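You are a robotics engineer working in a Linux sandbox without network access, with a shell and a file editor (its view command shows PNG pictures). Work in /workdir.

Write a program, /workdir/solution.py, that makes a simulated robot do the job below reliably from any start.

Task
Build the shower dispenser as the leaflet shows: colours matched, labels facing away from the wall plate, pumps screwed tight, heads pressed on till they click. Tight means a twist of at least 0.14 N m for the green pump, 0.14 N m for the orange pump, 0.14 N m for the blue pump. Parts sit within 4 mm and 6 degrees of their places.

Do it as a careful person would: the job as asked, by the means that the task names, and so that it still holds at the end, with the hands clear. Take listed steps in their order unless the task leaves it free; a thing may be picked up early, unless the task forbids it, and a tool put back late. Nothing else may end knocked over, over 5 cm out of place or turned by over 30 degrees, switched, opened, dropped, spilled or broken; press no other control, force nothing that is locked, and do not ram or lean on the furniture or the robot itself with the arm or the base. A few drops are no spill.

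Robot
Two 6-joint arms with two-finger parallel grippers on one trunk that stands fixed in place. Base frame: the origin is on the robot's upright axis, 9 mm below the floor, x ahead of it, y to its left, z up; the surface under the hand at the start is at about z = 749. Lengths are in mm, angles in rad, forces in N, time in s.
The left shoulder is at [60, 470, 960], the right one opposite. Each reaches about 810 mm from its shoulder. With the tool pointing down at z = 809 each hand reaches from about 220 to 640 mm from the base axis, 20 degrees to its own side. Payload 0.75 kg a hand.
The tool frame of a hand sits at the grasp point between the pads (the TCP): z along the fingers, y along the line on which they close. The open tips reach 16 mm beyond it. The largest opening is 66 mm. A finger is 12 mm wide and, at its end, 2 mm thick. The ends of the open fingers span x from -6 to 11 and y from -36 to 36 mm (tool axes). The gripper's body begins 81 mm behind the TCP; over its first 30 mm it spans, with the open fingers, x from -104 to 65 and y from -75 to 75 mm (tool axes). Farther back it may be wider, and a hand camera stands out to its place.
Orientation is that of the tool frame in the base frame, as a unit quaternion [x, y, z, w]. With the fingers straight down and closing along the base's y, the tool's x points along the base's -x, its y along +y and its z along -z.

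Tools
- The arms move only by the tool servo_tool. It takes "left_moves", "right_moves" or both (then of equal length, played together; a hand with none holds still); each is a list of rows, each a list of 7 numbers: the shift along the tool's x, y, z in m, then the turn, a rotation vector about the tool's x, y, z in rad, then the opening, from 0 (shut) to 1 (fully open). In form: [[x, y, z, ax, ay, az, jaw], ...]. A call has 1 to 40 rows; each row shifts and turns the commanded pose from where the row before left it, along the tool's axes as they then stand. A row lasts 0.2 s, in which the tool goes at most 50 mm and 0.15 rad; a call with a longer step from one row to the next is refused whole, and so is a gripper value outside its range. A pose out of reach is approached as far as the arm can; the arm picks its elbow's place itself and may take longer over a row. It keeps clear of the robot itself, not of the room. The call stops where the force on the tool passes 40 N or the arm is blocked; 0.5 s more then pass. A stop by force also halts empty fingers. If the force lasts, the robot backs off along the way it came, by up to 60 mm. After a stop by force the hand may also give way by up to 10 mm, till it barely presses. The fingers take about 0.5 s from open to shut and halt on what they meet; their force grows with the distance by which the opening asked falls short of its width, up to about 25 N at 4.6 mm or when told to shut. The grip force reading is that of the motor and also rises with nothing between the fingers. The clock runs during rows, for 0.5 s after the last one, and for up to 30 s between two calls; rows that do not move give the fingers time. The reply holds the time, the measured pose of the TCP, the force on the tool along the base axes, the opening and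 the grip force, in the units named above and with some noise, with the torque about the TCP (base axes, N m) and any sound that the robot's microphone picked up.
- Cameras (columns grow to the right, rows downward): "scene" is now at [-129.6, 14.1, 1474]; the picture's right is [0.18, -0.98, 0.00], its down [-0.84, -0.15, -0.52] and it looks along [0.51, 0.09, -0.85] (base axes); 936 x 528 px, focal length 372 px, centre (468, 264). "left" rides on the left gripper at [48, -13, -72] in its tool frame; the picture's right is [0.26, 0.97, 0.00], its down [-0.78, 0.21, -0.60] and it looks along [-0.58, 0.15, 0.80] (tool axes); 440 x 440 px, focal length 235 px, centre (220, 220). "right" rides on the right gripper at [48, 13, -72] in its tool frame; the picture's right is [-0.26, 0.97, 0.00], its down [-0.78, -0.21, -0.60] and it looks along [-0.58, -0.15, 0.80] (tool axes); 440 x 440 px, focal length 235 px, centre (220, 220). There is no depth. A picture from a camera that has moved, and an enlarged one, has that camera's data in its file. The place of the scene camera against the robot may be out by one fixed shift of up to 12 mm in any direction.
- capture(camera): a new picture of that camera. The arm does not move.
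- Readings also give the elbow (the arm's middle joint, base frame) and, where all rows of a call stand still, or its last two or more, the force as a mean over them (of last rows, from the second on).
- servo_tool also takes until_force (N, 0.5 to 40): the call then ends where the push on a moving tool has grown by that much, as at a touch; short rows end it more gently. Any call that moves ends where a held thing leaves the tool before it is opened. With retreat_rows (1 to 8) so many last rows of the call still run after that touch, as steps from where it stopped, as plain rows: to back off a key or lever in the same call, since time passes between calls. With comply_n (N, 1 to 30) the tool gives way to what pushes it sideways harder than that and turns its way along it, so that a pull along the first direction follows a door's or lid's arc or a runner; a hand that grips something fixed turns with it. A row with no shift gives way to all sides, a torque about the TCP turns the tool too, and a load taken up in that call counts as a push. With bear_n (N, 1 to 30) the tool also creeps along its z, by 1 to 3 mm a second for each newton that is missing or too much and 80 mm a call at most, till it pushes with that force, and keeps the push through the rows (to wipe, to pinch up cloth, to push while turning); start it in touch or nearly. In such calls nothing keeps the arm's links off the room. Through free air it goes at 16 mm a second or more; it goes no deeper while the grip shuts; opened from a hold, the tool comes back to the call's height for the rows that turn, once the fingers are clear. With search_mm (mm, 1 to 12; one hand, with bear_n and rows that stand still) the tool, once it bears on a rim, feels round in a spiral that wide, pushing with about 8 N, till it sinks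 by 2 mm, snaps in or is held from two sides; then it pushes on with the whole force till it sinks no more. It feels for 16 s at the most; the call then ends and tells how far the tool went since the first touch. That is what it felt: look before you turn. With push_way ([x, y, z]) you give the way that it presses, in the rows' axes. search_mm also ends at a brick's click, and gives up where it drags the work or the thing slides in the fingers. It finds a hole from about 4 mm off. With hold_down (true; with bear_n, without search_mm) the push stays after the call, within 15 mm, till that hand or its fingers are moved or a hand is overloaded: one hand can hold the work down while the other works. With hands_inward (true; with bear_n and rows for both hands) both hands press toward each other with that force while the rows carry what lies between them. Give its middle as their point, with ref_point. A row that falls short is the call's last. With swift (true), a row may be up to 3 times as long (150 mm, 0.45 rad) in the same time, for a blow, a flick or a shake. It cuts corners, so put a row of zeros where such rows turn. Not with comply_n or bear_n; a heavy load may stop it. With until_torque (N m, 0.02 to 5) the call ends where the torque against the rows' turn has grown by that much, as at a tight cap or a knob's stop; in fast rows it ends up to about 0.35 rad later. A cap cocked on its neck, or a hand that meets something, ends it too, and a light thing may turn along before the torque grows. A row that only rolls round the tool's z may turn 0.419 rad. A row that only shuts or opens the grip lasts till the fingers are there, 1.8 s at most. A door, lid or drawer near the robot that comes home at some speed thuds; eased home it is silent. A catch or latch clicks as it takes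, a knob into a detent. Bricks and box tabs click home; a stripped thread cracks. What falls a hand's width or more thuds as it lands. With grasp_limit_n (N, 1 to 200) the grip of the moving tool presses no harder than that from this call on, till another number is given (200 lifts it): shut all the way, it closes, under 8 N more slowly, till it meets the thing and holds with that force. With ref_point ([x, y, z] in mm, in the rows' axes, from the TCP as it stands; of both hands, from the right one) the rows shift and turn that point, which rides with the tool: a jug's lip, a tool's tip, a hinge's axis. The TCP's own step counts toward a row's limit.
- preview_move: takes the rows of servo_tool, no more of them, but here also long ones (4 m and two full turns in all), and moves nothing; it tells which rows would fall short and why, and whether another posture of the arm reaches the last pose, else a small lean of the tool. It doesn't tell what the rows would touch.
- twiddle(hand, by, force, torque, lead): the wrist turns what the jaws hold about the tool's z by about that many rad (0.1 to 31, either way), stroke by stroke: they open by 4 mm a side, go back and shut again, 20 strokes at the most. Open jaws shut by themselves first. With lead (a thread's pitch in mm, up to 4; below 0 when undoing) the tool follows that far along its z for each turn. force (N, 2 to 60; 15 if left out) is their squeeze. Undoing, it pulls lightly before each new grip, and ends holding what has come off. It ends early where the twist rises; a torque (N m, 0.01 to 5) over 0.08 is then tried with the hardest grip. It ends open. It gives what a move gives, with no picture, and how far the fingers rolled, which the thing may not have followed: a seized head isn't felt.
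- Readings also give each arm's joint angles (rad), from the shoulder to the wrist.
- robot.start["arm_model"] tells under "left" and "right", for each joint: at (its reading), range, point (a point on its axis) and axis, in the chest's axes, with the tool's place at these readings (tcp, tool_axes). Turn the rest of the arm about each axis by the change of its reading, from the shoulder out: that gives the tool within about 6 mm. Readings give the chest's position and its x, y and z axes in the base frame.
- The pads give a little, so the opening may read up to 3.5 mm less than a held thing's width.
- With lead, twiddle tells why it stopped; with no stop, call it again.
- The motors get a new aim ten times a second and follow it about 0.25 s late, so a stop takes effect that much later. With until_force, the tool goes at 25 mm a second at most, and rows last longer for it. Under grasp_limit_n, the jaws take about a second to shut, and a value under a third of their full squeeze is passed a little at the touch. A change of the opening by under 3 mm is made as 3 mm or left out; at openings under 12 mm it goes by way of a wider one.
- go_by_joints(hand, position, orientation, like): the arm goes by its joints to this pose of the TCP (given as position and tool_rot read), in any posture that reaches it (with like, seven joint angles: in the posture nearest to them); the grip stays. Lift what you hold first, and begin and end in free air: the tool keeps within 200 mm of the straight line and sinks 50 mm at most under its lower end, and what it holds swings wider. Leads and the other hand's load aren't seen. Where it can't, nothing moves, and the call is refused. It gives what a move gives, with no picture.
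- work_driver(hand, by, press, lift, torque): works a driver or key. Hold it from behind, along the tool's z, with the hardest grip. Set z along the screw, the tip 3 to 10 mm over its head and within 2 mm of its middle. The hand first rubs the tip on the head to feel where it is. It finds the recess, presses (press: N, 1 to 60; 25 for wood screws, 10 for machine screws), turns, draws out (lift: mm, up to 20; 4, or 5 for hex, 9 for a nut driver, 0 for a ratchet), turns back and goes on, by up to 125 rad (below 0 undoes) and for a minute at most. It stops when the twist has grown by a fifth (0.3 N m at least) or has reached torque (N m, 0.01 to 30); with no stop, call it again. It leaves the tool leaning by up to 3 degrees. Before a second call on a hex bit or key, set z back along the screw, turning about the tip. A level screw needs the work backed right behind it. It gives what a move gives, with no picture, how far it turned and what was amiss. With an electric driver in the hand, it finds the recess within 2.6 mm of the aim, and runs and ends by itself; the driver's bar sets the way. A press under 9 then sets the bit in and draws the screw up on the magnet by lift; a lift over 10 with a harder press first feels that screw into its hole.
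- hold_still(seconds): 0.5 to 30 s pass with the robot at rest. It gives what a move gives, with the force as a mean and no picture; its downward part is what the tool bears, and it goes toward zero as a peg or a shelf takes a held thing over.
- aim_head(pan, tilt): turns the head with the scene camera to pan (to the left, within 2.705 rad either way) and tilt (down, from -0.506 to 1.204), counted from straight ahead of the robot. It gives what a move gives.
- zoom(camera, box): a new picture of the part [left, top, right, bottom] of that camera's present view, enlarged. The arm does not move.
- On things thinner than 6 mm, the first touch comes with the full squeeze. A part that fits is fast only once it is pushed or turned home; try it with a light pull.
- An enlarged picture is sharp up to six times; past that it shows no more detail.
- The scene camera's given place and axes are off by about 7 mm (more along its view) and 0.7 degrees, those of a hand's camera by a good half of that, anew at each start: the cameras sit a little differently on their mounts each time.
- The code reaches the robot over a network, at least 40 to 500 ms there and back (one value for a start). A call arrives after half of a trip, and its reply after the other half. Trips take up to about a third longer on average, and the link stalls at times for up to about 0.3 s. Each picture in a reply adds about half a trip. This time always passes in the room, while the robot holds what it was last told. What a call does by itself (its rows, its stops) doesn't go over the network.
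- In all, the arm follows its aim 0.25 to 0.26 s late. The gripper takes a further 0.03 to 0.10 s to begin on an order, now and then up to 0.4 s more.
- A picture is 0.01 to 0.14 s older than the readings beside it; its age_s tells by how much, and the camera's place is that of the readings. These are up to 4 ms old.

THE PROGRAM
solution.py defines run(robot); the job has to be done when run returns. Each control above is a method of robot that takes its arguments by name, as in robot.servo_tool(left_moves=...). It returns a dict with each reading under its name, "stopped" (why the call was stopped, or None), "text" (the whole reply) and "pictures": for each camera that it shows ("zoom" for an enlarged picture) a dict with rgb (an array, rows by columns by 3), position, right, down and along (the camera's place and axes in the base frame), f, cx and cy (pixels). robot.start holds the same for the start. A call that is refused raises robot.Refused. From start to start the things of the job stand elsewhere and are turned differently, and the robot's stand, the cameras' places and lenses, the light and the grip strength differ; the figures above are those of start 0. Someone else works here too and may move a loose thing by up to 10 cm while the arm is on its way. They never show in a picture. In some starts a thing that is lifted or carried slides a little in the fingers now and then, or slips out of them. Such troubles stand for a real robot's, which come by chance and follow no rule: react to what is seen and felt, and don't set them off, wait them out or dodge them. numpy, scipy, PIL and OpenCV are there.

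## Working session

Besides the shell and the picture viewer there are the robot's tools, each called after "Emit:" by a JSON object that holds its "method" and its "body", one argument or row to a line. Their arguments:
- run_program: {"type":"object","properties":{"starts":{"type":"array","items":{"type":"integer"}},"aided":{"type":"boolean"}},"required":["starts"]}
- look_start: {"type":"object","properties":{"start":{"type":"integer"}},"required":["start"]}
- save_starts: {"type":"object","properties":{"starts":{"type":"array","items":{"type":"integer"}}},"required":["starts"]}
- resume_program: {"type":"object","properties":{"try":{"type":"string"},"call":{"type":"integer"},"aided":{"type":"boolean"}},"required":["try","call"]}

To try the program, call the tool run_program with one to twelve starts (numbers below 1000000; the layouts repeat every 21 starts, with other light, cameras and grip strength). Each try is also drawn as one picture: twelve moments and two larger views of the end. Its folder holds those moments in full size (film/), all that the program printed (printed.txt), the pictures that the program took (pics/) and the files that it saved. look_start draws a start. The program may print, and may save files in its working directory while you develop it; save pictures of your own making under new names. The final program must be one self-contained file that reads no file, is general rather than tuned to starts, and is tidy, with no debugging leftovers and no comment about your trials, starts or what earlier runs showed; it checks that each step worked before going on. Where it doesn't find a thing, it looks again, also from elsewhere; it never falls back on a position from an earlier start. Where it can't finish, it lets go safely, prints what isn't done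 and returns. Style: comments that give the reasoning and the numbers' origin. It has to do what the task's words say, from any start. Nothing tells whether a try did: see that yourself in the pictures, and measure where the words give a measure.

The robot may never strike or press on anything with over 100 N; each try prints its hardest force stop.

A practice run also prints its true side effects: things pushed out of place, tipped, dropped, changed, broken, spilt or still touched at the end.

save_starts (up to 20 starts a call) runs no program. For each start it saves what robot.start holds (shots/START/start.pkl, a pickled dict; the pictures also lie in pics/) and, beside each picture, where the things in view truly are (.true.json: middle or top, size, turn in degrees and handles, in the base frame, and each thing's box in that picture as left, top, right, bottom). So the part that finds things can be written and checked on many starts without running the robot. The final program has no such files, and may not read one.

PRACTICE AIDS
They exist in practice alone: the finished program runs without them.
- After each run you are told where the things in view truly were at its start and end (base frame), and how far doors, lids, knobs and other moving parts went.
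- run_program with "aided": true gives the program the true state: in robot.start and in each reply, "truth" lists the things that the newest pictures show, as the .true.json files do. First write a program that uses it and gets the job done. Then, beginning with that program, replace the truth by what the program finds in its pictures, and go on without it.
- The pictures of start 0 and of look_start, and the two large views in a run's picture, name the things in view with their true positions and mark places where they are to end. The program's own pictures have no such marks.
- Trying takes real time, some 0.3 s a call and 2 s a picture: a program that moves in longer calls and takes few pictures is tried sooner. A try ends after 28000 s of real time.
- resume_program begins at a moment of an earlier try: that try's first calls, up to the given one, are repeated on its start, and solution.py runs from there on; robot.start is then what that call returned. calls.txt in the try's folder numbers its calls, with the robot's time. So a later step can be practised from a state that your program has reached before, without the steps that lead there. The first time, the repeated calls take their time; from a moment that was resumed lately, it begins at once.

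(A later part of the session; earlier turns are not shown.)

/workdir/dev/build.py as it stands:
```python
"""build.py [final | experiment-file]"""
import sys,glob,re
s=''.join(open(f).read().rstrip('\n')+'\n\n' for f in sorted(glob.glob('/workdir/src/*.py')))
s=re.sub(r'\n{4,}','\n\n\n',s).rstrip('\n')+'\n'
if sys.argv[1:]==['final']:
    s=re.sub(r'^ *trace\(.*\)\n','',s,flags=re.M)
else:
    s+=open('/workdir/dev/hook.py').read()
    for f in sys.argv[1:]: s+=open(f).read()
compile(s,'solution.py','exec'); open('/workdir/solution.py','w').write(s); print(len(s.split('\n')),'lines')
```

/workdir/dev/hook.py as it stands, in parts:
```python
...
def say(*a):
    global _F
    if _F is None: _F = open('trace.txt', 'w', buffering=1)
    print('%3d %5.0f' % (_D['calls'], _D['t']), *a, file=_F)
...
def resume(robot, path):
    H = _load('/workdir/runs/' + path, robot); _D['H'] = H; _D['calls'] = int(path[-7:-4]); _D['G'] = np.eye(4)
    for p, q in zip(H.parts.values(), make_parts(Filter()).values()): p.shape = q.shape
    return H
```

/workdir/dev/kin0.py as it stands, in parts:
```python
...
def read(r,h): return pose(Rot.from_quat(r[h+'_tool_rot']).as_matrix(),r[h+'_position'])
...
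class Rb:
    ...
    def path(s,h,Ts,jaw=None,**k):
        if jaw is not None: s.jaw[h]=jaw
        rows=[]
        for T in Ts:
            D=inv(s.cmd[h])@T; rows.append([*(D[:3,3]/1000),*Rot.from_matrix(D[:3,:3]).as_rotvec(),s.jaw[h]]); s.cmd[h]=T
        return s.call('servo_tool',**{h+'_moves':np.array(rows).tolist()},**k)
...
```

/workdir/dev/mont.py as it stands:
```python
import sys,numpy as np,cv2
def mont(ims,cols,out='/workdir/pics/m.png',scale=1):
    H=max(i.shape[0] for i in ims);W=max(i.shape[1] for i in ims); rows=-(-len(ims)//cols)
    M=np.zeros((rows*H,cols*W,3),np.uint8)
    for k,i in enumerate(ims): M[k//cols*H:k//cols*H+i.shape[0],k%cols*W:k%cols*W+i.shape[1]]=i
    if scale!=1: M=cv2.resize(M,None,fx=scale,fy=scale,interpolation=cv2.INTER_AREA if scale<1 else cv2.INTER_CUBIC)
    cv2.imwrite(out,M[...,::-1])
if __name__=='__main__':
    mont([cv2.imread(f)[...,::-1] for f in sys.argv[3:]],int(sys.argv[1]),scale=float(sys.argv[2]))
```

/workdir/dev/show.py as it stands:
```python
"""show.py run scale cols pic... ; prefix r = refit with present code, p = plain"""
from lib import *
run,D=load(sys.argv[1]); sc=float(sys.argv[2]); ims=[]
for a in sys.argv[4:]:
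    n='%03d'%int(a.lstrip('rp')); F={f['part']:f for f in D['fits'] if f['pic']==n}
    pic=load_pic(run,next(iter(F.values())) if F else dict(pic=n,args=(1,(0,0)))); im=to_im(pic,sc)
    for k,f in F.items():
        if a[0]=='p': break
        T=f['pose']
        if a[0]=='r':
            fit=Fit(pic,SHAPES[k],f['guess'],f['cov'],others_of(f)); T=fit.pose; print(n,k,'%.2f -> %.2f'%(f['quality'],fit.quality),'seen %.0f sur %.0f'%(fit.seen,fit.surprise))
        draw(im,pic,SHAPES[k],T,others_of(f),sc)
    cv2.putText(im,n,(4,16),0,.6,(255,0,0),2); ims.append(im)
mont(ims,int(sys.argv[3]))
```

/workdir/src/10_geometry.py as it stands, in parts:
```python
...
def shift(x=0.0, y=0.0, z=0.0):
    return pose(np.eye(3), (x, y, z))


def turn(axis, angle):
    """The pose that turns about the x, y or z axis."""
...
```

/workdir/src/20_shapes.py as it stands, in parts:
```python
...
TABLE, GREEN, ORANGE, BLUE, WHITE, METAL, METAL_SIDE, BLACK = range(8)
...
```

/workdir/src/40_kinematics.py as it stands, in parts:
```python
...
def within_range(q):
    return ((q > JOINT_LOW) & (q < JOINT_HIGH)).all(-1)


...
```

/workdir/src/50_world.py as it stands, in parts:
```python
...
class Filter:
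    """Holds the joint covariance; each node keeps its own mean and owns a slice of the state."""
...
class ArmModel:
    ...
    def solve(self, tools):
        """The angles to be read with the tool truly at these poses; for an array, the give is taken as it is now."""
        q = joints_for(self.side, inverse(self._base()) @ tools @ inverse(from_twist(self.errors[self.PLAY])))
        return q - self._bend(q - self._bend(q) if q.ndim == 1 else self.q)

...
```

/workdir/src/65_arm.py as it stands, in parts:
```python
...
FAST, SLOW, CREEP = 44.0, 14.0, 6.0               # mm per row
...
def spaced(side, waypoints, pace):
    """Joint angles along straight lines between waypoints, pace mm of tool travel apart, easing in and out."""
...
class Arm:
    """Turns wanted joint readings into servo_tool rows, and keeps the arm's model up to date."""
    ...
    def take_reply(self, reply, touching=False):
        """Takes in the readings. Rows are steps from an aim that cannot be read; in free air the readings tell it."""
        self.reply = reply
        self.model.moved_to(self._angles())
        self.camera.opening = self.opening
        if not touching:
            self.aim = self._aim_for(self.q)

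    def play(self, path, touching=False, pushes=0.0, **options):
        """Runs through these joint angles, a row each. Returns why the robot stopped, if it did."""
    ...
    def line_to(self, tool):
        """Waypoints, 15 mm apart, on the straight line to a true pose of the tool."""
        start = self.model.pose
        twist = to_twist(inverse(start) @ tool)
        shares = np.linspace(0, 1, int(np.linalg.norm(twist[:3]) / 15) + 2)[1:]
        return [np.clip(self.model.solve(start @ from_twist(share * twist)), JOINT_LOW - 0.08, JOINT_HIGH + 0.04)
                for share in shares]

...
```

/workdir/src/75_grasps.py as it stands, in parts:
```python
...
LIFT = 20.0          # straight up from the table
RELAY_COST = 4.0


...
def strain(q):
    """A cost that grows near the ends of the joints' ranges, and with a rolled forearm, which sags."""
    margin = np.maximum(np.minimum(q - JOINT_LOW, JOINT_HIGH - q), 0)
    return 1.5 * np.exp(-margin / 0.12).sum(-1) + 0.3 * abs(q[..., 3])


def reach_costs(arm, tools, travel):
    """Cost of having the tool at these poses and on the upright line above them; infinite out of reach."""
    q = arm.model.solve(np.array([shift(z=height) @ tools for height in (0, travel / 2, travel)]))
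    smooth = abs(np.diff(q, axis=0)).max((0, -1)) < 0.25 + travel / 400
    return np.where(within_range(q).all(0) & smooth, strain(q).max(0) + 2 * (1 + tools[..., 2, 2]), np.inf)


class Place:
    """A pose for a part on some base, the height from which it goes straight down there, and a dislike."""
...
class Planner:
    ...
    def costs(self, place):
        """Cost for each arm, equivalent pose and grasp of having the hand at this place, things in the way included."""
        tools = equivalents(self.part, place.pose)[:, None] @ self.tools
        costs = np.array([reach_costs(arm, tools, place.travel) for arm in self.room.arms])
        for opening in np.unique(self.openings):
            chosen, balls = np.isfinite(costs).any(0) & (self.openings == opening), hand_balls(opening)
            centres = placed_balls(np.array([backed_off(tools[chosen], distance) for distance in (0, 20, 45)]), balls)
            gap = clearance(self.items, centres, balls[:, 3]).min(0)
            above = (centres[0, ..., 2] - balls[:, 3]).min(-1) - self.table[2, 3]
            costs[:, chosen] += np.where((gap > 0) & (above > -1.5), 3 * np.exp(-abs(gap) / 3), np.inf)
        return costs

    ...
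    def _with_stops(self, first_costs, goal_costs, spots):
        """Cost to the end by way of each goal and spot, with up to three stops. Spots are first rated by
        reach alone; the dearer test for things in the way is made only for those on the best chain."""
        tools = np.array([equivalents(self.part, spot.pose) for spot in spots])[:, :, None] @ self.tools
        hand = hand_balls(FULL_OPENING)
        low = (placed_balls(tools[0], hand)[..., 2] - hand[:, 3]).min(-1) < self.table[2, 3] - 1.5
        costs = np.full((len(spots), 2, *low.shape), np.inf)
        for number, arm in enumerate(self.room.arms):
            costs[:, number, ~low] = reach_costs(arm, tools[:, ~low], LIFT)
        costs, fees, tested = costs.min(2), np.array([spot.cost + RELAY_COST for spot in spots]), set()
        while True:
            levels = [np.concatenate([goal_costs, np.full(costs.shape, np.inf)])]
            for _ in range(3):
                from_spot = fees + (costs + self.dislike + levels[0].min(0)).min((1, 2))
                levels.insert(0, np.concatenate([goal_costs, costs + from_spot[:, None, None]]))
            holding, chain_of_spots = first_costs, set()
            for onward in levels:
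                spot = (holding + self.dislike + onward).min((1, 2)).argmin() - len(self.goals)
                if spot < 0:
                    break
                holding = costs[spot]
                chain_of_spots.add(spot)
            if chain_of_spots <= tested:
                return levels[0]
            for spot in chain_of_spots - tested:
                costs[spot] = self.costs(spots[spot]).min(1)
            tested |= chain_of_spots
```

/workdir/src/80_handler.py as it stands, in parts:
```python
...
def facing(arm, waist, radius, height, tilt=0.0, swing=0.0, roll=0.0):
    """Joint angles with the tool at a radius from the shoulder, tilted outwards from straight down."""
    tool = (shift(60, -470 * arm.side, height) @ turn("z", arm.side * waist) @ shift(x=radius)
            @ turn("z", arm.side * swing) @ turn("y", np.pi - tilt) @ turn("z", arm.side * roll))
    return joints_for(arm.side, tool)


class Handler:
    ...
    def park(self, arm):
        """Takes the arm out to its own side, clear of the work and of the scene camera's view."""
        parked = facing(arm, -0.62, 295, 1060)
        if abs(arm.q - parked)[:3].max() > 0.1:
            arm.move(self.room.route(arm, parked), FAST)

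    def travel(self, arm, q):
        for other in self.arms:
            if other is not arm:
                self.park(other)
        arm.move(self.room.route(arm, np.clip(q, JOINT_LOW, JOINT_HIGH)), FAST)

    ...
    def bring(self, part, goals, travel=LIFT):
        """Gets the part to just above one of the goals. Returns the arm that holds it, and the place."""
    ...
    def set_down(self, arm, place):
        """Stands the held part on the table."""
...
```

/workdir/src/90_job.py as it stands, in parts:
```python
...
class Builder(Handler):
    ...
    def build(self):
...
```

Emit:
{"method": "run_program", "body": {
  "starts": [0,6],
  "aided": true
}}

```text
start 0: the program ran to its end; ended at 148 s after 63 calls; force stops 1, the hardest at 40 N; side effects: disp rack is still touched; picture: runs/014_start0/film.png
truly, at the start (base frame, mm): dispenser bracket middle [467.0, 45.0, 784.0], turned -80.0 degrees; shampoo bottle middle [637.0, 193.0, 822.0], turned 9.0 degrees; green collar middle [504.0, 285.0, 754.0], turned -119.0 degrees; conditioner bottle middle [523.0, 372.0, 822.0], turned 148.0 degrees; orange collar middle [550.0, 521.0, 754.0], turned 156.0 degrees; body wash bottle middle [620.0, 100.0, 822.0], turned -71.0 degrees; blue collar middle [622.0, 287.0, 754.0], turned -38.0 degrees; neck plate middle [323.0, 163.0, 757.0], turned -93.0 degrees; green pump middle [266.0, -256.0, 761.0], turned -169.0 degrees; green pump head middle [370.0, -319.0, 758.0], turned -121.0 degrees; orange pump middle [364.0, -23.0, 761.0], turned -8.0 degrees; orange pump head middle [326.0, -242.0, 758.0], turned 128.0 degrees; blue pump middle [478.0, -169.0, 761.0], turned 177.0 degrees; blue pump head middle [306.0, -92.0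, 758.0], turned 150.0 degrees
truly, at the end (base frame, mm): dispenser bracket middle [470.0, 103.0, 784.0], turned 75.0 degrees; shampoo bottle middle [637.0, 193.0, 822.0], turned 9.0 degrees; green collar middle [504.0, 285.0, 754.0], turned -119.0 degrees; conditioner bottle middle [523.0, 372.0, 822.0], turned 148.0 degrees; orange collar middle [550.0, 521.0, 754.0], turned 156.0 degrees; body wash bottle middle [620.0, 100.0, 822.0], turned -71.0 degrees; blue collar middle [622.0, 287.0, 754.0], turned -38.0 degrees; neck plate middle [323.0, 163.0, 757.0], turned -93.0 degrees; green pump middle [266.0, -256.0, 761.0], turned -169.0 degrees; green pump head middle [370.0, -319.0, 758.0], turned -121.0 degrees; orange pump middle [364.0, -26.0, 761.0], turned -75.0 degrees; orange pump head middle [326.0, -242.0, 758.0], turned 128.0 degrees; blue pump middle [478.0, -169.0, 761.0], turned 177.0 degrees; blue pump head middle [306.0, -92.0, 758.0], turned 150.0 degrees; dispenser leaflet middle [803.0, 48.0, 882.0], turned -92.0 degrees
 line 1794, in build
    self.set_down(*self.bring(bracket, self.work_places()))
                   ~~~~~~~~~~^^^^^^^^^^^^^^^^^^^^^^^^^^^^^
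  File "solution.py", line 1688, in bring
    arm = self.pick(part, goals, travel)
  File "solution.py", line 1674, in pick
    arm.move(arm.line_to(shift(z=travel + 15) @ tool), SLOW)
    ~~~~~~~~^^^^^^^^^^^^^^^^^^^^^^^^^^^^^^^^^^^^^^^^^^^^^^^^
  File "solution.py", line 1231, in move
    raise Setback(f"the {self.name} arm was stopped: {stopped}")
<run_path>.Setback: the right arm was stopped: stopped in row 4 (right hand): the force on the tool passed its limit at 40 N (the readings are from after the stop); the commanded pose is now the measured one

start 6: the program ran to its end; ended at 93 s after 41 calls; force stops 1, the hardest at 40 N; side effects: disp rack is still touched; picture: runs/014_start6/film.png
truly, at the start (base frame, mm): dispenser bracket middle [432.0, -138.0, 780.0], turned 84.0 degrees; shampoo bottle middle [619.0, 394.0, 817.0], turned 81.0 degrees; green collar middle [396.0, 253.0, 749.0], turned -141.0 degrees; conditioner bottle middle [300.0, 318.0, 817.0], turned -113.0 degrees; orange collar middle [571.0, 150.0, 749.0], turned 139.0 degrees; body wash bottle middle [539.0, 53.0, 817.0], turned 176.0 degrees; blue collar middle [527.0, -74.0, 749.0], turned 174.0 degrees; neck plate middle [292.0, 74.0, 753.0], turned 85.0 degrees; green pump middle [344.0, -174.0, 756.0], turned 137.0 degrees; green pump head middle [385.0, -324.0, 754.0], turned 13.0 degrees; orange pump middle [459.0, -463.0, 756.0], turned -47.0 degrees; orange pump head middle [407.0, -461.0, 754.0], turned 91.0 degrees; blue pump middle [633.0, -337.0, 757.0], turned 157.0 degrees; blue pump head middle [383.0, 68.0, 754.0], turned 95.0 degrees
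truly, at the end (base frame, mm): dispenser bracket middle [429.0, -133.0, 780.0], turned 85.0 degrees; shampoo bottle middle [619.0, 394.0, 817.0], turned 81.0 degrees; green collar middle [396.0, 253.0, 749.0], turned -141.0 degrees; conditioner bottle middle [300.0, 318.0, 817.0], turned -113.0 degrees; body wash bottle middle [539.0, 53.0, 817.0], turned 176.0 degrees; blue collar middle [527.0, -74.0, 749.0], turned 174.0 degrees; neck plate middle [292.0, 74.0, 753.0], turned 85.0 degrees; green pump middle [344.0, -174.0, 756.0], turned 137.0 degrees; green pump head middle [385.0, -324.0, 754.0], turned 13.0 degrees; orange pump middle [459.0, -463.0, 756.0], turned -47.0 degrees; orange pump head middle [407.0, -461.0, 754.0], turned 91.0 degrees; blue pump middle [633.0, -337.0, 757.0], turned 157.0 degrees; blue pump head middle [383.0, 68.0, 754.0], turned 95.0 degrees; dispenser leaflet middle [793.0, 30.0, 878.0], turned -102.0 degrees
", line 1794, in build
    self.set_down(*self.bring(bracket, self.work_places()))
                   ~~~~~~~~~~^^^^^^^^^^^^^^^^^^^^^^^^^^^^^
  File "solution.py", line 1688, in bring
    arm = self.pick(part, goals, travel)
  File "solution.py", line 1674, in pick
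    arm.move(arm.line_to(shift(z=travel + 15) @ tool), SLOW)
    ~~~~~~~~^^^^^^^^^^^^^^^^^^^^^^^^^^^^^^^^^^^^^^^^^^^^^^^^
  File "solution.py", line 1231, in move
    raise Setback(f"the {self.name} arm was stopped: {stopped}")
<run_path>.Setback: the left arm was stopped: stopped in row 4 (left hand): the force on the tool passed its limit at 40 N (the readings are from after the stop); the commanded pose is now the measured one
```

```bash
cd /workdir && for s in 0 6; do grep -B16 Traceback runs/014_start$s/trace.txt | cut -c1-200; done; python3 - <<'E'
import sys; sys.path.insert(0,'dev')
from lib import *
mont([cv2.imread(sorted(glob.glob(f'runs/014_start{s}/film/*'))[-1])[...,::-1] for s in (0,6)],2)
E
```

```text
 51   121     mv l T [440. 116. 804.] miss [ 1.4 -1.7  4.1] [  1 -13  10  -2 -17   2] F [-8  7  1] op 3.2
 53   125     mv l   [443. 106. 888.] miss [ 4.5 -1.6  7.5] [ -3  -9 -10  -3  -5   4] F [ 1 -1 -8] op 16.2
 54   125   look l gbo:0.86 obo:0.80 bbo:0.86 pl:0.69 gco:0.75 br:0.66
 54   125  plan bracket right w 3 at [444.2 114.4 796. ] tilt 40 q [0.9 1.1 0.8 0.4 0.6 2.5] cost 2.2
 55   131     mv l   [ 302.  642. 1059.] miss [ 1.9  0.7 -1.2] [-3  6 -2  7 -5 -9] F [10  6  4] op 16.2
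 56   137     mv r   [436.  89. 870.] miss [-2.6  1.4  0.8] [ 5 -3  4 -5 -3  5] F [-12 -15   3] op 66.0
 57   137   look r gbo:0.79 bbo:0.77 pl:0.71 opu:0.61!68 opu:0.73 gco:0.83 br:0.70
 57   137  plan bracket right w 3 at [444.5 115.1 796.6] tilt 40 q [0.9 1.1 0.8 0.4 0.6 2.5] cost 1.6
 58   140     mv r   [442.  98. 842.] miss [ 0.7 -1.6 -1.1] [-3 -3 12  9 -8 -6] F [-12 -15   3] op 16.3
 59   141     mv r   [444. 101. 834.] miss [ 1.3 -0.8 -1.1] [-3  4 -5  2  5 -2] F [-14 -18   2] op 16.3
 59   141         settle [ 1.  -0.9 -0.8]
 60   143     mv r   [444. 112. 811.] miss [-0.9  1.3  1.1] [  3   1  -7 -12   5   9] F [-14 -17   4] op 16.3
 61   144     mv r T [447. 115. 802.] miss [0.6 1.3 0.4] [  0   6 -12   3   4  -3] F [-14 -18   4] op 16.3
 62   146  gripped bracket 3.2 of 3 force 25.2
 63   148    < servo_tool stopped in row 4 (right hand): the force on the tool passed its limit at 40 N (the readings are from after the stop); the commanded pose is now the measured one ['stops so fa
 63   148     mv r   [444. 110. 804.] miss [ -1.7  -3.1 -33.2] [ -2  55  -6  16 -15 -24] F [ 7  9 -1] op 3.3
 63   148 Traceback (most recent call last):
 31    76   look l bbo:0.48 bbo:0.46 br:0.59 bhe:0.70
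 32    78     mv l   [529. 402. 959.] miss [4.3 2.1 0.9] [ -7  12 -21   3   8 -11] F [16 -2  0] op 66.0
 33    78   look l gbo:0.59 gco:0.71 oco:0.75
 33    78 STAGE calibrated cpu 22
 33    78  plan bracket left w 3 at [ 396.  -131.4  798.1] tilt 50 q [ 0.9  1.1  0.8  1.   0.7 -1.3] cost 2.6
 34    84     mv l   [ 408. -109.  873.] miss [-3.5 -3.4 -0.1] [ 8  4 -8 -3  1  7] F [-8 11  4] op 66.0
 35    84   look l gpu:0.52 gpu:0.58 ghe:0.53 ghe:0.58 br:0.81
 35    84  plan bracket left w 3 at [ 394.4 -131.6  798.2] tilt 50 q [ 0.9  1.1  0.8  1.   0.7 -1.3] cost 2.2
 36    86     mv l   [ 411. -116.  844.] miss [ 2.4  3.5 -2.7] [ -6  -3  15   7  -6 -14] F [-11  13   5] op 16.2
 37    87     mv l   [ 408. -122.  841.] miss [-0.2 -0.3  1.4] [ 1 -3  0 -3  0  2] F [-12  15   4] op 16.2
 37    87         settle [-0.8 -0.2  1.2]
 38    89     mv l   [ 408. -134.  815.] miss [1.  0.1 0.7] [-2  3 -9 -6  7  9] F [-12  15   5] op 16.2
 39    90     mv l T [ 406. -137.  807.] miss [-0.5  0.1  0.3] [  0  -3   8  10  -4 -13] F [-9 11  5] op 16.2
 40    92  gripped bracket 3.3 of 3 force 33.7
 41    93    < servo_tool stopped in row 4 (left hand): the force on the tool passed its limit at 40 N (the readings are from after the stop); the commanded pose is now the measured one ['stops so far
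 41    93     mv l   [ 404. -133.  808.] miss [ -2.6   4.3 -34.2] [  1  47   9  11 -21 -28] F [ 2 -4 -1] op 3.3
 41    93 Traceback (most recent call last):
```

View /workdir/pics/m.png

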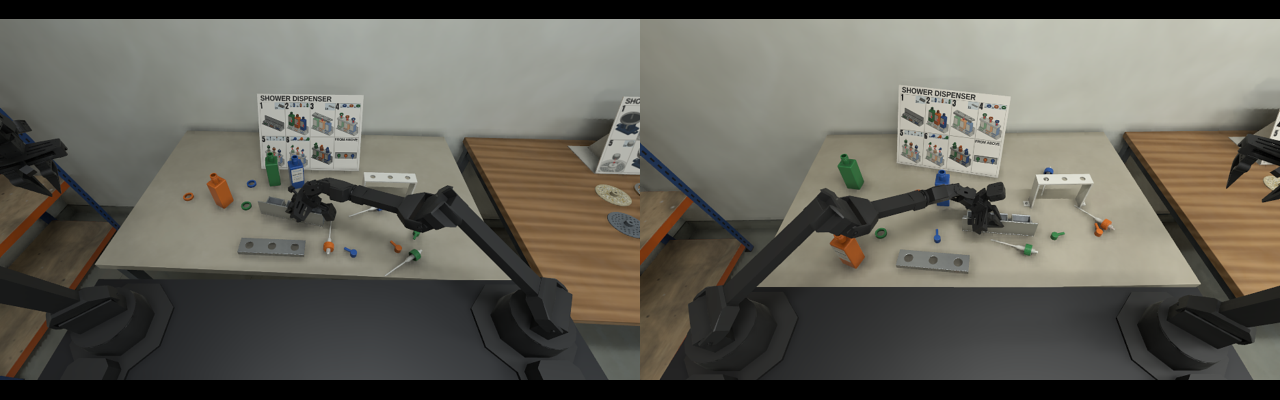

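```bash
cd /workdir && cat > dev/e2.py <<'E'
def experiment(robot):
    H=Builder(robot); L,R=H.arms
    H.park(R); 
    F=lambda r,z:facing(L,-0.15,r,z,0.75)
    H.travel(L,F(560,1000))
    F=lambda r,z:facing(L,-0.75,r,z,0.75)
    H.travel(L,F(560,1000)); H.travel(L,F(560,870))
    for r in (620,660,690,710,725):
        for pace in (CREEP,SLOW,FAST):
            out=[]
            for q in (F(r,870),F(r,910),F(r,870),F(r-50,870)):
                st=L.play(spaced(L.side,[L.q,q],pace)); out.append('%s%.0f'%('STOP' if st else '',np.linalg.norm(L.reply['left_ft_force'])))
            say('RES',r,'q3 %.2f'%F(r,870)[2],pace,out)
E
python3 dev/build.py dev/e2.py
```

```text
1909 lines
```

Emit:
{"method": "run_program", "body": {
  "starts": [1],
  "aided": true
}}

```text
start 1: the program ran to its end; ended at 150 s after 66 calls; force stops 0; side effects: none; picture: runs/015_start1/film.png
truly, at the start (base frame, mm): dispenser bracket middle [586.0, -101.0, 776.0], turned 116.0 degrees; shampoo bottle middle [566.0, 360.0, 813.0], turned -20.0 degrees; green collar middle [632.0, 240.0, 745.0], turned -168.0 degrees; conditioner bottle middle [548.0, 80.0, 813.0], turned 163.0 degrees; orange collar middle [399.0, 301.0, 745.0], turned -175.0 degrees; body wash bottle middle [451.0, 124.0, 813.0], turned -92.0 degrees; blue collar middle [309.0, 330.0, 745.0], turned 23.0 degrees; neck plate middle [304.0, 81.0, 749.0], turned -86.0 degrees; green pump middle [375.0, -308.0, 752.0], turned 152.0 degrees; green pump head middle [465.0, -212.0, 750.0], turned -39.0 degrees; orange pump middle [365.0, -185.0, 753.0], turned -89.0 degrees; orange pump head middle [455.0, -275.0, 750.0], turned 73.0 degrees; blue pump middle [330.0, -366.0, 752.0],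 turned 133.0 degrees; blue pump head middle [406.0, -26.0, 750.0], turned 151.0 degrees; dispenser leaflet middle [789.0, -147.0, 873.0], turned -88.0 degrees
truly, at the end (base frame, mm): dispenser bracket middle [586.0, -101.0, 776.0], turned 116.0 degrees; shampoo bottle middle [566.0, 360.0, 813.0], turned -20.0 degrees; green collar middle [632.0, 240.0, 745.0], turned -168.0 degrees; conditioner bottle middle [548.0, 80.0, 813.0], turned 163.0 degrees; orange collar middle [399.0, 301.0, 745.0], turned -175.0 degrees; body wash bottle middle [451.0, 124.0, 813.0], turned -92.0 degrees; blue collar middle [309.0, 330.0, 745.0], turned 23.0 degrees; neck plate middle [304.0, 81.0, 749.0], turned -86.0 degrees; green pump middle [375.0, -308.0, 752.0], turned 152.0 degrees; green pump head middle [465.0, -212.0, 750.0], turned -39.0 degrees; orange pump middle [365.0, -185.0, 753.0], turned -89.0 degrees; orange pump head middle [455.0, -275.0, 750.0], turned 73.0 degrees; blue pump middle [330.0, -366.0, 752.0], turned 133.0 degrees; blue pump head middle [406.0, -26.0, 750.0], turned 151.0 degrees
```

```bash
cd /workdir && grep RES $(ls -d runs/*_start1 | tail -1)/trace.txt; grep '<' $(ls -d runs/*_start1 | tail -1)/trace.txt | cut -c1-330 | head -3; grep '<' runs/014_start0/trace.txt
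```

```text
 10    23 RES 620 q3 1.47 6.0 ['13', '9', '4', '16']
 14    30 RES 620 q3 1.47 14.0 ['14', '9', '5', '16']
 18    34 RES 620 q3 1.47 44.0 ['13', '8', '5', '16']
 22    49 RES 660 q3 1.23 6.0 ['17', '10', '5', '17']
 26    56 RES 660 q3 1.23 14.0 ['17', '8', '4', '18']
 30    61 RES 660 q3 1.23 44.0 ['17', '10', '5', '17']
 34    76 RES 690 q3 1.01 6.0 ['20', '8', '4', '19']
 38    84 RES 690 q3 1.01 14.0 ['20', '9', '5', '19']
 42    89 RES 690 q3 1.01 44.0 ['20', '9', '5', '19']
 46   105 RES 710 q3 0.82 6.0 ['23', '9', '5', '22']
 50   113 RES 710 q3 0.82 14.0 ['24', '9', '5', '22']
 54   118 RES 710 q3 0.82 44.0 ['23', '9', '5', '22']
 58   136 RES 725 q3 0.63 6.0 ['26', '8', '8', '23']
 62   145 RES 725 q3 0.63 14.0 ['26', '10', '6', '24']
 66   150 RES 725 q3 0.63 44.0 ['26', '8', '6', '23']
 63   148    < servo_tool stopped in row 4 (right hand): the force on the tool passed its limit at 40 N (the readings are from after the stop); the commanded pose is now the measured one ['stops so far: 1, the hardest at 40 N', 'stopped in row 4 (right hand): the force on the tool passed its limit at 40 N (the readings are from after the stop); the commanded pose is now the measured one']
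<run_path>.Setback: the right arm was stopped: stopped in row 4 (right hand): the force on the tool passed its limit at 40 N (the readings are from after the stop); the commanded pose is now the measured one
```

```bash
cd /workdir && cat > dev/e2.py <<'E'
def experiment(robot):
    L=Arm(robot,Filter(),'left'); L.jaw=0; L.way=np.array([1,1,-1,1,1,1.]); L.take_reply(L.reply); T=L.model.pose
    for z in (5,10,15,20,25,30,40,50,30,10,0):
        L.play(spaced(L.side,[L.q,*L.line_to(shift(z=z)@T)],CREEP),touching=True); say(L.reply['left_wrist_torque'])
    L.play(spaced(L.side,[L.q,*L.line_to(shift(z=35)@T)],CREEP))
    L.play(spaced(L.side,[L.q,*L.line_to(T)],CREEP),touching=True)
    L.play(spaced(L.side,[L.q,*L.line_to(shift(z=35)@T)],SLOW))
E
python3 dev/build.py dev/e2.py
```

```text
1903 lines
```

Emit:
{"method": "resume_program", "body": {
  "try": "014_start6",
  "call": 40,
  "aided": true
}}

```text
start 6: the program ran to its end; ended at 116 s after 15 calls; force stops 3, the hardest at 40 N; side effects: disp rack is still touched; picture: runs/016_start6/film.png
truly, at the start (base frame, mm): dispenser bracket middle [432.0, -138.0, 780.0], turned 84.0 degrees; shampoo bottle middle [619.0, 394.0, 817.0], turned 81.0 degrees; green collar middle [396.0, 253.0, 749.0], turned -141.0 degrees; conditioner bottle middle [300.0, 318.0, 817.0], turned -113.0 degrees; orange collar middle [571.0, 150.0, 749.0], turned 139.0 degrees; body wash bottle middle [539.0, 53.0, 817.0], turned 176.0 degrees; blue collar middle [527.0, -74.0, 749.0], turned 174.0 degrees; neck plate middle [292.0, 74.0, 753.0], turned 85.0 degrees; green pump middle [344.0, -174.0, 756.0], turned 137.0 degrees; green pump head middle [385.0, -324.0, 754.0], turned 13.0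 degrees; orange pump middle [459.0, -463.0, 756.0], turned -47.0 degrees; orange pump head middle [407.0, -461.0, 754.0], turned 91.0 degrees; blue pump middle [633.0, -337.0, 757.0], turned 157.0 degrees; blue pump head middle [383.0, 68.0, 754.0], turned 95.0 degrees
truly, at the end (base frame, mm): dispenser bracket middle [430.0, -137.0, 780.0], turned 84.0 degrees; shampoo bottle middle [619.0, 394.0, 817.0], turned 81.0 degrees; green collar middle [396.0, 253.0, 749.0], turned -141.0 degrees; conditioner bottle middle [300.0, 318.0, 817.0], turned -113.0 degrees; body wash bottle middle [539.0, 53.0, 817.0], turned 176.0 degrees; neck plate middle [292.0, 74.0, 753.0], turned 85.0 degrees; green pump middle [344.0, -174.0, 756.0], turned 137.0 degrees; green pump head middle [385.0, -324.0, 754.0], turned 13.0 degrees; orange pump middle [459.0, -463.0, 756.0], turned -47.0 degrees; orange pump head middle [407.0, -461.0, 754.0], turned 91.0 degrees; blue pump middle [633.0, -337.0, 757.0], turned 157.0 degrees; blue pump head middle [383.0, 68.0, 754.0], turned 95.0 degrees; dispenser leaflet middle [793.0, 30.0, 878.0], turned -102.0 degrees
```

```bash
cd /workdir && cut -c1-200 $(ls -d runs/* | tail -1)/trace.txt
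```

```text
  2    93     mv l T [ 406. -136.  806.] miss [-1.1  1.8 -5.5] [ 0  2 11  3 -5 -7] F [ 12 -13 -12] op 3.3
  2    93 [-0.33, -0.04, 0.16]
  3    94     mv l T [ 406. -136.  808.] miss [-1.   1.8 -9.2] [ 1 10  5 -5 -6  3] F [  9 -12 -14] op 3.3
  3    94 [-0.28, -0.12, 0.23]
  4    96     mv l T [ 405. -135.  808.] miss [ -1.9   2.4 -13.9] [  1  19  -2 -11   0  11] F [ 14 -17 -14] op 3.3
  4    96 [-0.02, -0.06, 0.07]
  5    97     mv l T [ 404. -134.  811.] miss [ -3.4   4.  -16. ] [ 1 15 13 -7 -1  9] F [  2  -3 -12] op 3.3
  5    97 [-0.21, 0.03, 0.26]
  6   100    < servo_tool stopped in row 5 (left hand): the force on the tool passed its limit at 40 N (the readings are from after the stop); the commanded pose is now the measured one ['stops so far
  6   100     mv l T [ 404. -134.  811.] miss [ -3.2   3.4 -20.5] [ 1 26  7  0 -4  0] F [ 4 -3 -2] op 3.3
  6   100 [-0.1, 0.17, 0.07]
  7   102    < servo_tool None ['stops so far: 1, the hardest at 40 N']
  7   102     mv l T [ 402. -132.  809.] miss [ -5.    6.  -27.7] [ 1 29 21  1 -6 -8] F [ 22 -26 -15] op 3.3
  7   102 [0.03, 0.15, -0.31]
  8   104    < servo_tool None ['stops so far: 1, the hardest at 40 N']
  8   104     mv l T [ 403. -132.  815.] miss [ -4.2   5.6 -31.7] [ 0 43  4 -8  3 10] F [  5  -5 -14] op 3.3
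  8   104 [-0.22, -0.01, 0.26]
  9   107    < servo_tool stopped in row 9 (left hand): the force on the tool passed its limit at 40 N (the readings are from after the stop); the commanded pose is now the measured one ['stops so far
  9   107     mv l T [ 402. -131.  815.] miss [ -5.5   6.6 -41.7] [ 0 59  1 -7  5  6] F [ 2 -3  0] op 3.3
  9   107 [0.02, 0.12, -0.04]
 10   109    < servo_tool None ['stops so far: 2, the hardest at 40 N']
 10   109     mv l T [ 402. -132.  811.] miss [ -5.    5.9 -25.9] [ 1 26 21 -1 -4  8] F [ 19 -20 -12] op 3.3
 10   109 [0.21, 0.26, -0.2]
 11   110    < servo_tool None ['stops so far: 2, the hardest at 40 N']
 11   110     mv l T [ 405. -137.  807.] miss [-2.7  0.5 -9.9] [ 3 13  4  5 -6  0] F [-10  13  11] op 3.3
 11   110 [0.28, 0.02, -0.18]
 12   111    < servo_tool None ['stops so far: 2, the hardest at 40 N']
 12   111     mv l T [ 406. -140.  806.] miss [-1.  -2.2 -0.7] [ 3  4 -2 12 -8  0] F [-11  14  14] op 3.3
 12   111 [0.13, -0.09, 0.15]
 13   113    < servo_tool None ['stops so far: 2, the hardest at 40 N']
 13   113     mv l   [ 402. -133.  810.] miss [ -5.5   4.9 -31.7] [ 3 39 12 -2 -7  6] F [ 11 -16 -14] op 3.3
 14   115    < servo_tool None ['stops so far: 2, the hardest at 40 N']
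 14   115     mv l T [ 407. -139.  812.] miss [-0.  -1.   5.3] [ 0 -7 -2  0  4  0] F [-11  13   3] op 3.3
 15   116    < servo_tool stopped in row 3 (left hand): the force on the tool passed its limit at 40 N (the readings are from after the stop); the commanded pose is now the measured one ['stops so far
 15   116     mv l   [ 405. -136.  807.] miss [ -2.8   1.9 -34.8] [  0  58  -2  38 -18 -62] F [ 3 -3 -1] op 3.3
```

```bash
cd /workdir && python3 - <<'E'
p='src/75_grasps.py'; s=open(p).read()
s=s.replace('''def reach_costs(arm, tools, travel):
    """Cost of having the tool at these poses and on the upright line above them; infinite out of reach."""
    q = arm.model.solve(np.array([shift(z=height) @ tools for height in (0, travel / 2, travel)]))
    smooth = abs(np.diff(q, axis=0)).max((0, -1)) < 0.25 + travel / 400
    return np.where(within_range(q).all(0) & smooth, strain(q).max(0) + 2 * (1 + tools[..., 2, 2]), np.inf)
''','''def reach_costs(arm, part, tools, travel):
    """Cost of holding the part with the tool at these poses and straight above them; infinite out of reach."""
    q = arm.model.solve(np.array([shift(z=height) @ tools for height in (0, travel / 2, travel)]))
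    possible = within_range(q).all(0) & (abs(np.diff(q, axis=0)).max((0, -1)) < 0.25 + travel / 400)
    if part.kind == "bracket" and travel:
        hand = tools[..., :2, 3] - 100 * tools[..., :2, 2]
        possible &= np.linalg.norm(hand - arm.model.shoulder[:2, 3], axis=-1) < HEAVY_REACH
    return np.where(possible, strain(q).max(0) + 2 * (1 + tools[..., 2, 2]), np.inf)
''').replace("reach_costs(arm, tools, place.travel)","reach_costs(arm, self.part, tools, place.travel)").replace("reach_costs(arm, tools[:, ~low]","reach_costs(arm, self.part, tools[:, ~low]").replace('''RELAY_COST = 4.0
''','''HEAVY_REACH = 590.0  # with the hand farther out than this, the shoulder is too weak to lift the bracket
RELAY_COST = 4.0
''')
open(p,'w').write(s)
E
cat > dev/e3.py <<'E'
def _wp(self):
    return [Place(self.table, shift(x,y)@turn("z",a)) for x,y,a in ((470,130,1.3),(470,130,-1.84))] 
def experiment(robot):
    H=resume(robot,'014_start0/state_033.pkl')
    pl=H.parts['plate',METAL]
    H.set_down(*H.bring(pl,[Place(H.table,shift(380,480)@turn("z",1.57))]))
    Builder.survey=Builder.calibrate=lambda *a:None
    Builder.work_places=lambda self:[Place(self.table, shift(370,150)@turn("z",a)) for a in (-1.9,)]
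    H.build()
E
ls runs/014_start0/*.pkl; python3 dev/build.py dev/e3.py
```

```text
runs/014_start0/log.pkl
runs/014_start0/state_033.pkl
1909 lines
```

Emit:
{"method": "resume_program", "body": {
  "try": "014_start0",
  "call": 33,
  "aided": true
}}

```text
start 0: the program ran to its end; ended at 275 s after 103 calls; force stops 0; side effects: none; picture: runs/017_start0/film.png
truly, at the start (base frame, mm): dispenser bracket middle [467.0, 45.0, 784.0], turned -80.0 degrees; shampoo bottle middle [637.0, 193.0, 822.0], turned 9.0 degrees; green collar middle [504.0, 285.0, 754.0], turned -119.0 degrees; conditioner bottle middle [523.0, 372.0, 822.0], turned 148.0 degrees; orange collar middle [550.0, 521.0, 754.0], turned 156.0 degrees; body wash bottle middle [620.0, 100.0, 822.0], turned -71.0 degrees; blue collar middle [622.0, 287.0, 754.0], turned -38.0 degrees; neck plate middle [323.0, 163.0, 757.0], turned -93.0 degrees; green pump middle [266.0, -256.0, 761.0], turned -169.0 degrees; green pump head middle [370.0, -319.0, 758.0], turned -121.0 degrees; orange pump middle [364.0, -23.0, 761.0], turned -8.0 degrees; orange pump head middle [326.0, -242.0, 758.0], turned 128.0 degrees; blue pump middle [478.0, -169.0, 761.0], turned 177.0 degrees; blue pump head middle [306.0, -92.0, 758.0], turned 150.0 degrees
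truly, at the end (base frame, mm): dispenser bracket middle [370.0, 150.0, 784.0], turned -109.0 degrees; shampoo bottle middle [392.0, 221.0, 826.0], turned -110.0 degrees; green collar middle [504.0, 285.0, 754.0], turned -119.0 degrees; conditioner bottle middle [368.0, 150.0, 826.0], turned -109.0 degrees; orange collar middle [550.0, 521.0, 754.0], turned 156.0 degrees; body wash bottle middle [510.0, 383.0, 822.0], turned 90.0 degrees; blue collar middle [622.0, 287.0, 754.0], turned -38.0 degrees; neck plate middle [384.0, 480.0, 757.0], turned 90.0 degrees; green pump middle [266.0, -256.0, 761.0], turned -169.0 degrees; green pump head middle [370.0, -319.0, 758.0], turned -121.0 degrees; orange pump middle [364.0, -26.0, 761.0], turned -75.0 degrees; orange pump head middle [326.0, -242.0, 758.0], turned 128.0 degrees; blue pump middle [478.0, -169.0, 761.0], turned 177.0 degrees; blue pump head middle [306.0, -92.0, 758.0], turned 150.0 degrees; dispenser leaflet middle [803.0, 48.0, 882.0], turned -92.0 degrees
n.py", line 1801, in build
    self.fit(self.parts["bottle", colour], Place(bracket, shift(x, POCKET_Y, FLOOR), 35), [(LIP - FLOOR, 0)], 1.2)
    ~~~~~~~~^^^^^^^^^^^^^^^^^^^^^^^^^^^^^^^^^^^^^^^^^^^^^^^^^^^^^^^^^^^^^^^^^^^^^^^^^^^^^^^^^^^^^^^^^^^^^^^^^^^^^^
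  File "solution.py", line 1779, in fit
    arm, place = self.bring(part, [place])
                 ~~~~~~~~~~^^^^^^^^^^^^^^^
  File "solution.py", line 1692, in bring
    arm = self.pick(part, goals, travel)
  File "solution.py", line 1659, in pick
    seen = self.confirm(arm, part)
  File "solution.py", line 1636, in confirm
    raise Setback(f"the {part.name} is not where it was")
<run_path>.Setback: the blue bottle is not where it was
```

```bash
cd /workdir && grep -E "FEED|DOWN|RESULT|LOST|STAGE|<|gripped|Setback" $(ls -d runs/* | tail -1)/trace.txt | cut -c1-160
```

```text
 42   102  gripped plate 53.4 of 54 force 25.1
 53   123 STAGE calibrated cpu 2
 60   136  gripped bracket 3.2 of 3 force 24.9
 62   138   look l bbo:0.83 br:0.70 LOST ['obo'] in hand [-1.7 -0.5  3.1 -0.9 -1.2  0.7]
 70   151 STAGE bracket cpu 3
 79   166  gripped green bottle 45.3 of 46 force 24.8
 82   175 STAGE green bottle above cpu 3
 86   180   FEED green bottle [ 0.8 -0.1 -8.6]
 87   182   DOWN [-0.7 -0.1  0.1]
 90   186   RESULT green bottle [ 2.5 -0.8 -0.5 -0.1 -0.5 -0.6]
 90   186 STAGE green bottle cpu 4
 97   200  gripped orange bottle 45.0 of 46 force 25.0
100   208 STAGE orange bottle above cpu 5
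104   214   FEED orange bottle [-1.  -0.6 -7.3]
105   216   DOWN [ 0.3 -0.3  1.6]
108   220   RESULT orange bottle [-0.5  0.3  0.6  0.1  0.2  0.8]
108   220 STAGE orange bottle cpu 5
117   237  gripped blue bottle 45.3 of 46 force 25.3
    raise Setback(f"the {part.name} is not where it was")
<run_path>.Setback: the blue bottle is not where it was
```

```bash
cd /workdir && grep -B14 Traceback runs/017_start0/trace.txt | grep -v settle | cut -c1-170; python3 dev/show.py 017_start0 1.1 3 130 132 135 136 62 90 2>&1 | tail -3; ls runs/017_start0/bal | tail -5
```

```text
126   257     mv l   [507. 362. 910.] miss [-1.3  1.  -0.3] [ 0  1  1 -2  7  4] F [ 1 -1 -8] op 58.3
127   257   look l pl:0.65 gco:0.78 oco:0.85 bco:0.76 bbo:0.69
127   257  plan blue bottle left w 46 at [509.6 384.1 844.8] tilt 0 q [ 0.2  0.5  1.6  0.   1.  -1.4] cost 0.2
128   260     mv l   [512. 380. 923.] miss [ 1.5 -0.8  0.1] [ -1   4  -6   4   0 -11] F [0 0 5] op 66.0
129   260   look l br:0.72 pl:0.59 gco:0.62 bco:0.77 bbo:0.48 bbo:0.48
130   260   look l br:0.72 pl:0.58 gco:0.64 bco:0.76 bbo:0.48 bbo:0.48
130   260  plan blue bottle left w 46 at [514.2 374.4 827. ] tilt 2 q [0.2 0.5 1.6 0.1 0.9 0.2] cost 0.4
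131   266     mv l   [513. 373. 906.] miss [-0.5  0.1  0.5] [ 1 -2  2 -1  1  4] F [0 2 4] op 66.0
132   266   look l +bbo:0.68!26 gco:0.73 oco:0.86 bco:0.80 bbo:0.29!17 bbo:0.43
133   266   look l gco:0.72 oco:0.86 bco:0.81 bbo:0.46!26 bbo:0.41
133   266  plan blue bottle left w 46 at [509.6 383.8 844.8] tilt 0 q [ 0.2  0.5  1.6  0.   1.  -1.4] cost 0.3
134   273     mv l   [508. 381. 925.] miss [-1.7  1.   1.8] [ 0 -8  6 -4  2 -2] F [-10   1   1] op 66.0
135   273   look l +bbo:0.73 br:0.65 pl:0.59 gco:0.69 bco:0.77 bbo:0.46 bbo:0.46
136   273   look l br:0.69 pl:0.60 gco:0.68 bco:0.77 bbo:0.45 bbo:0.45
136   273 Traceback (most recent call last):
130.png
132.png
133.png
135.png
136.png
```

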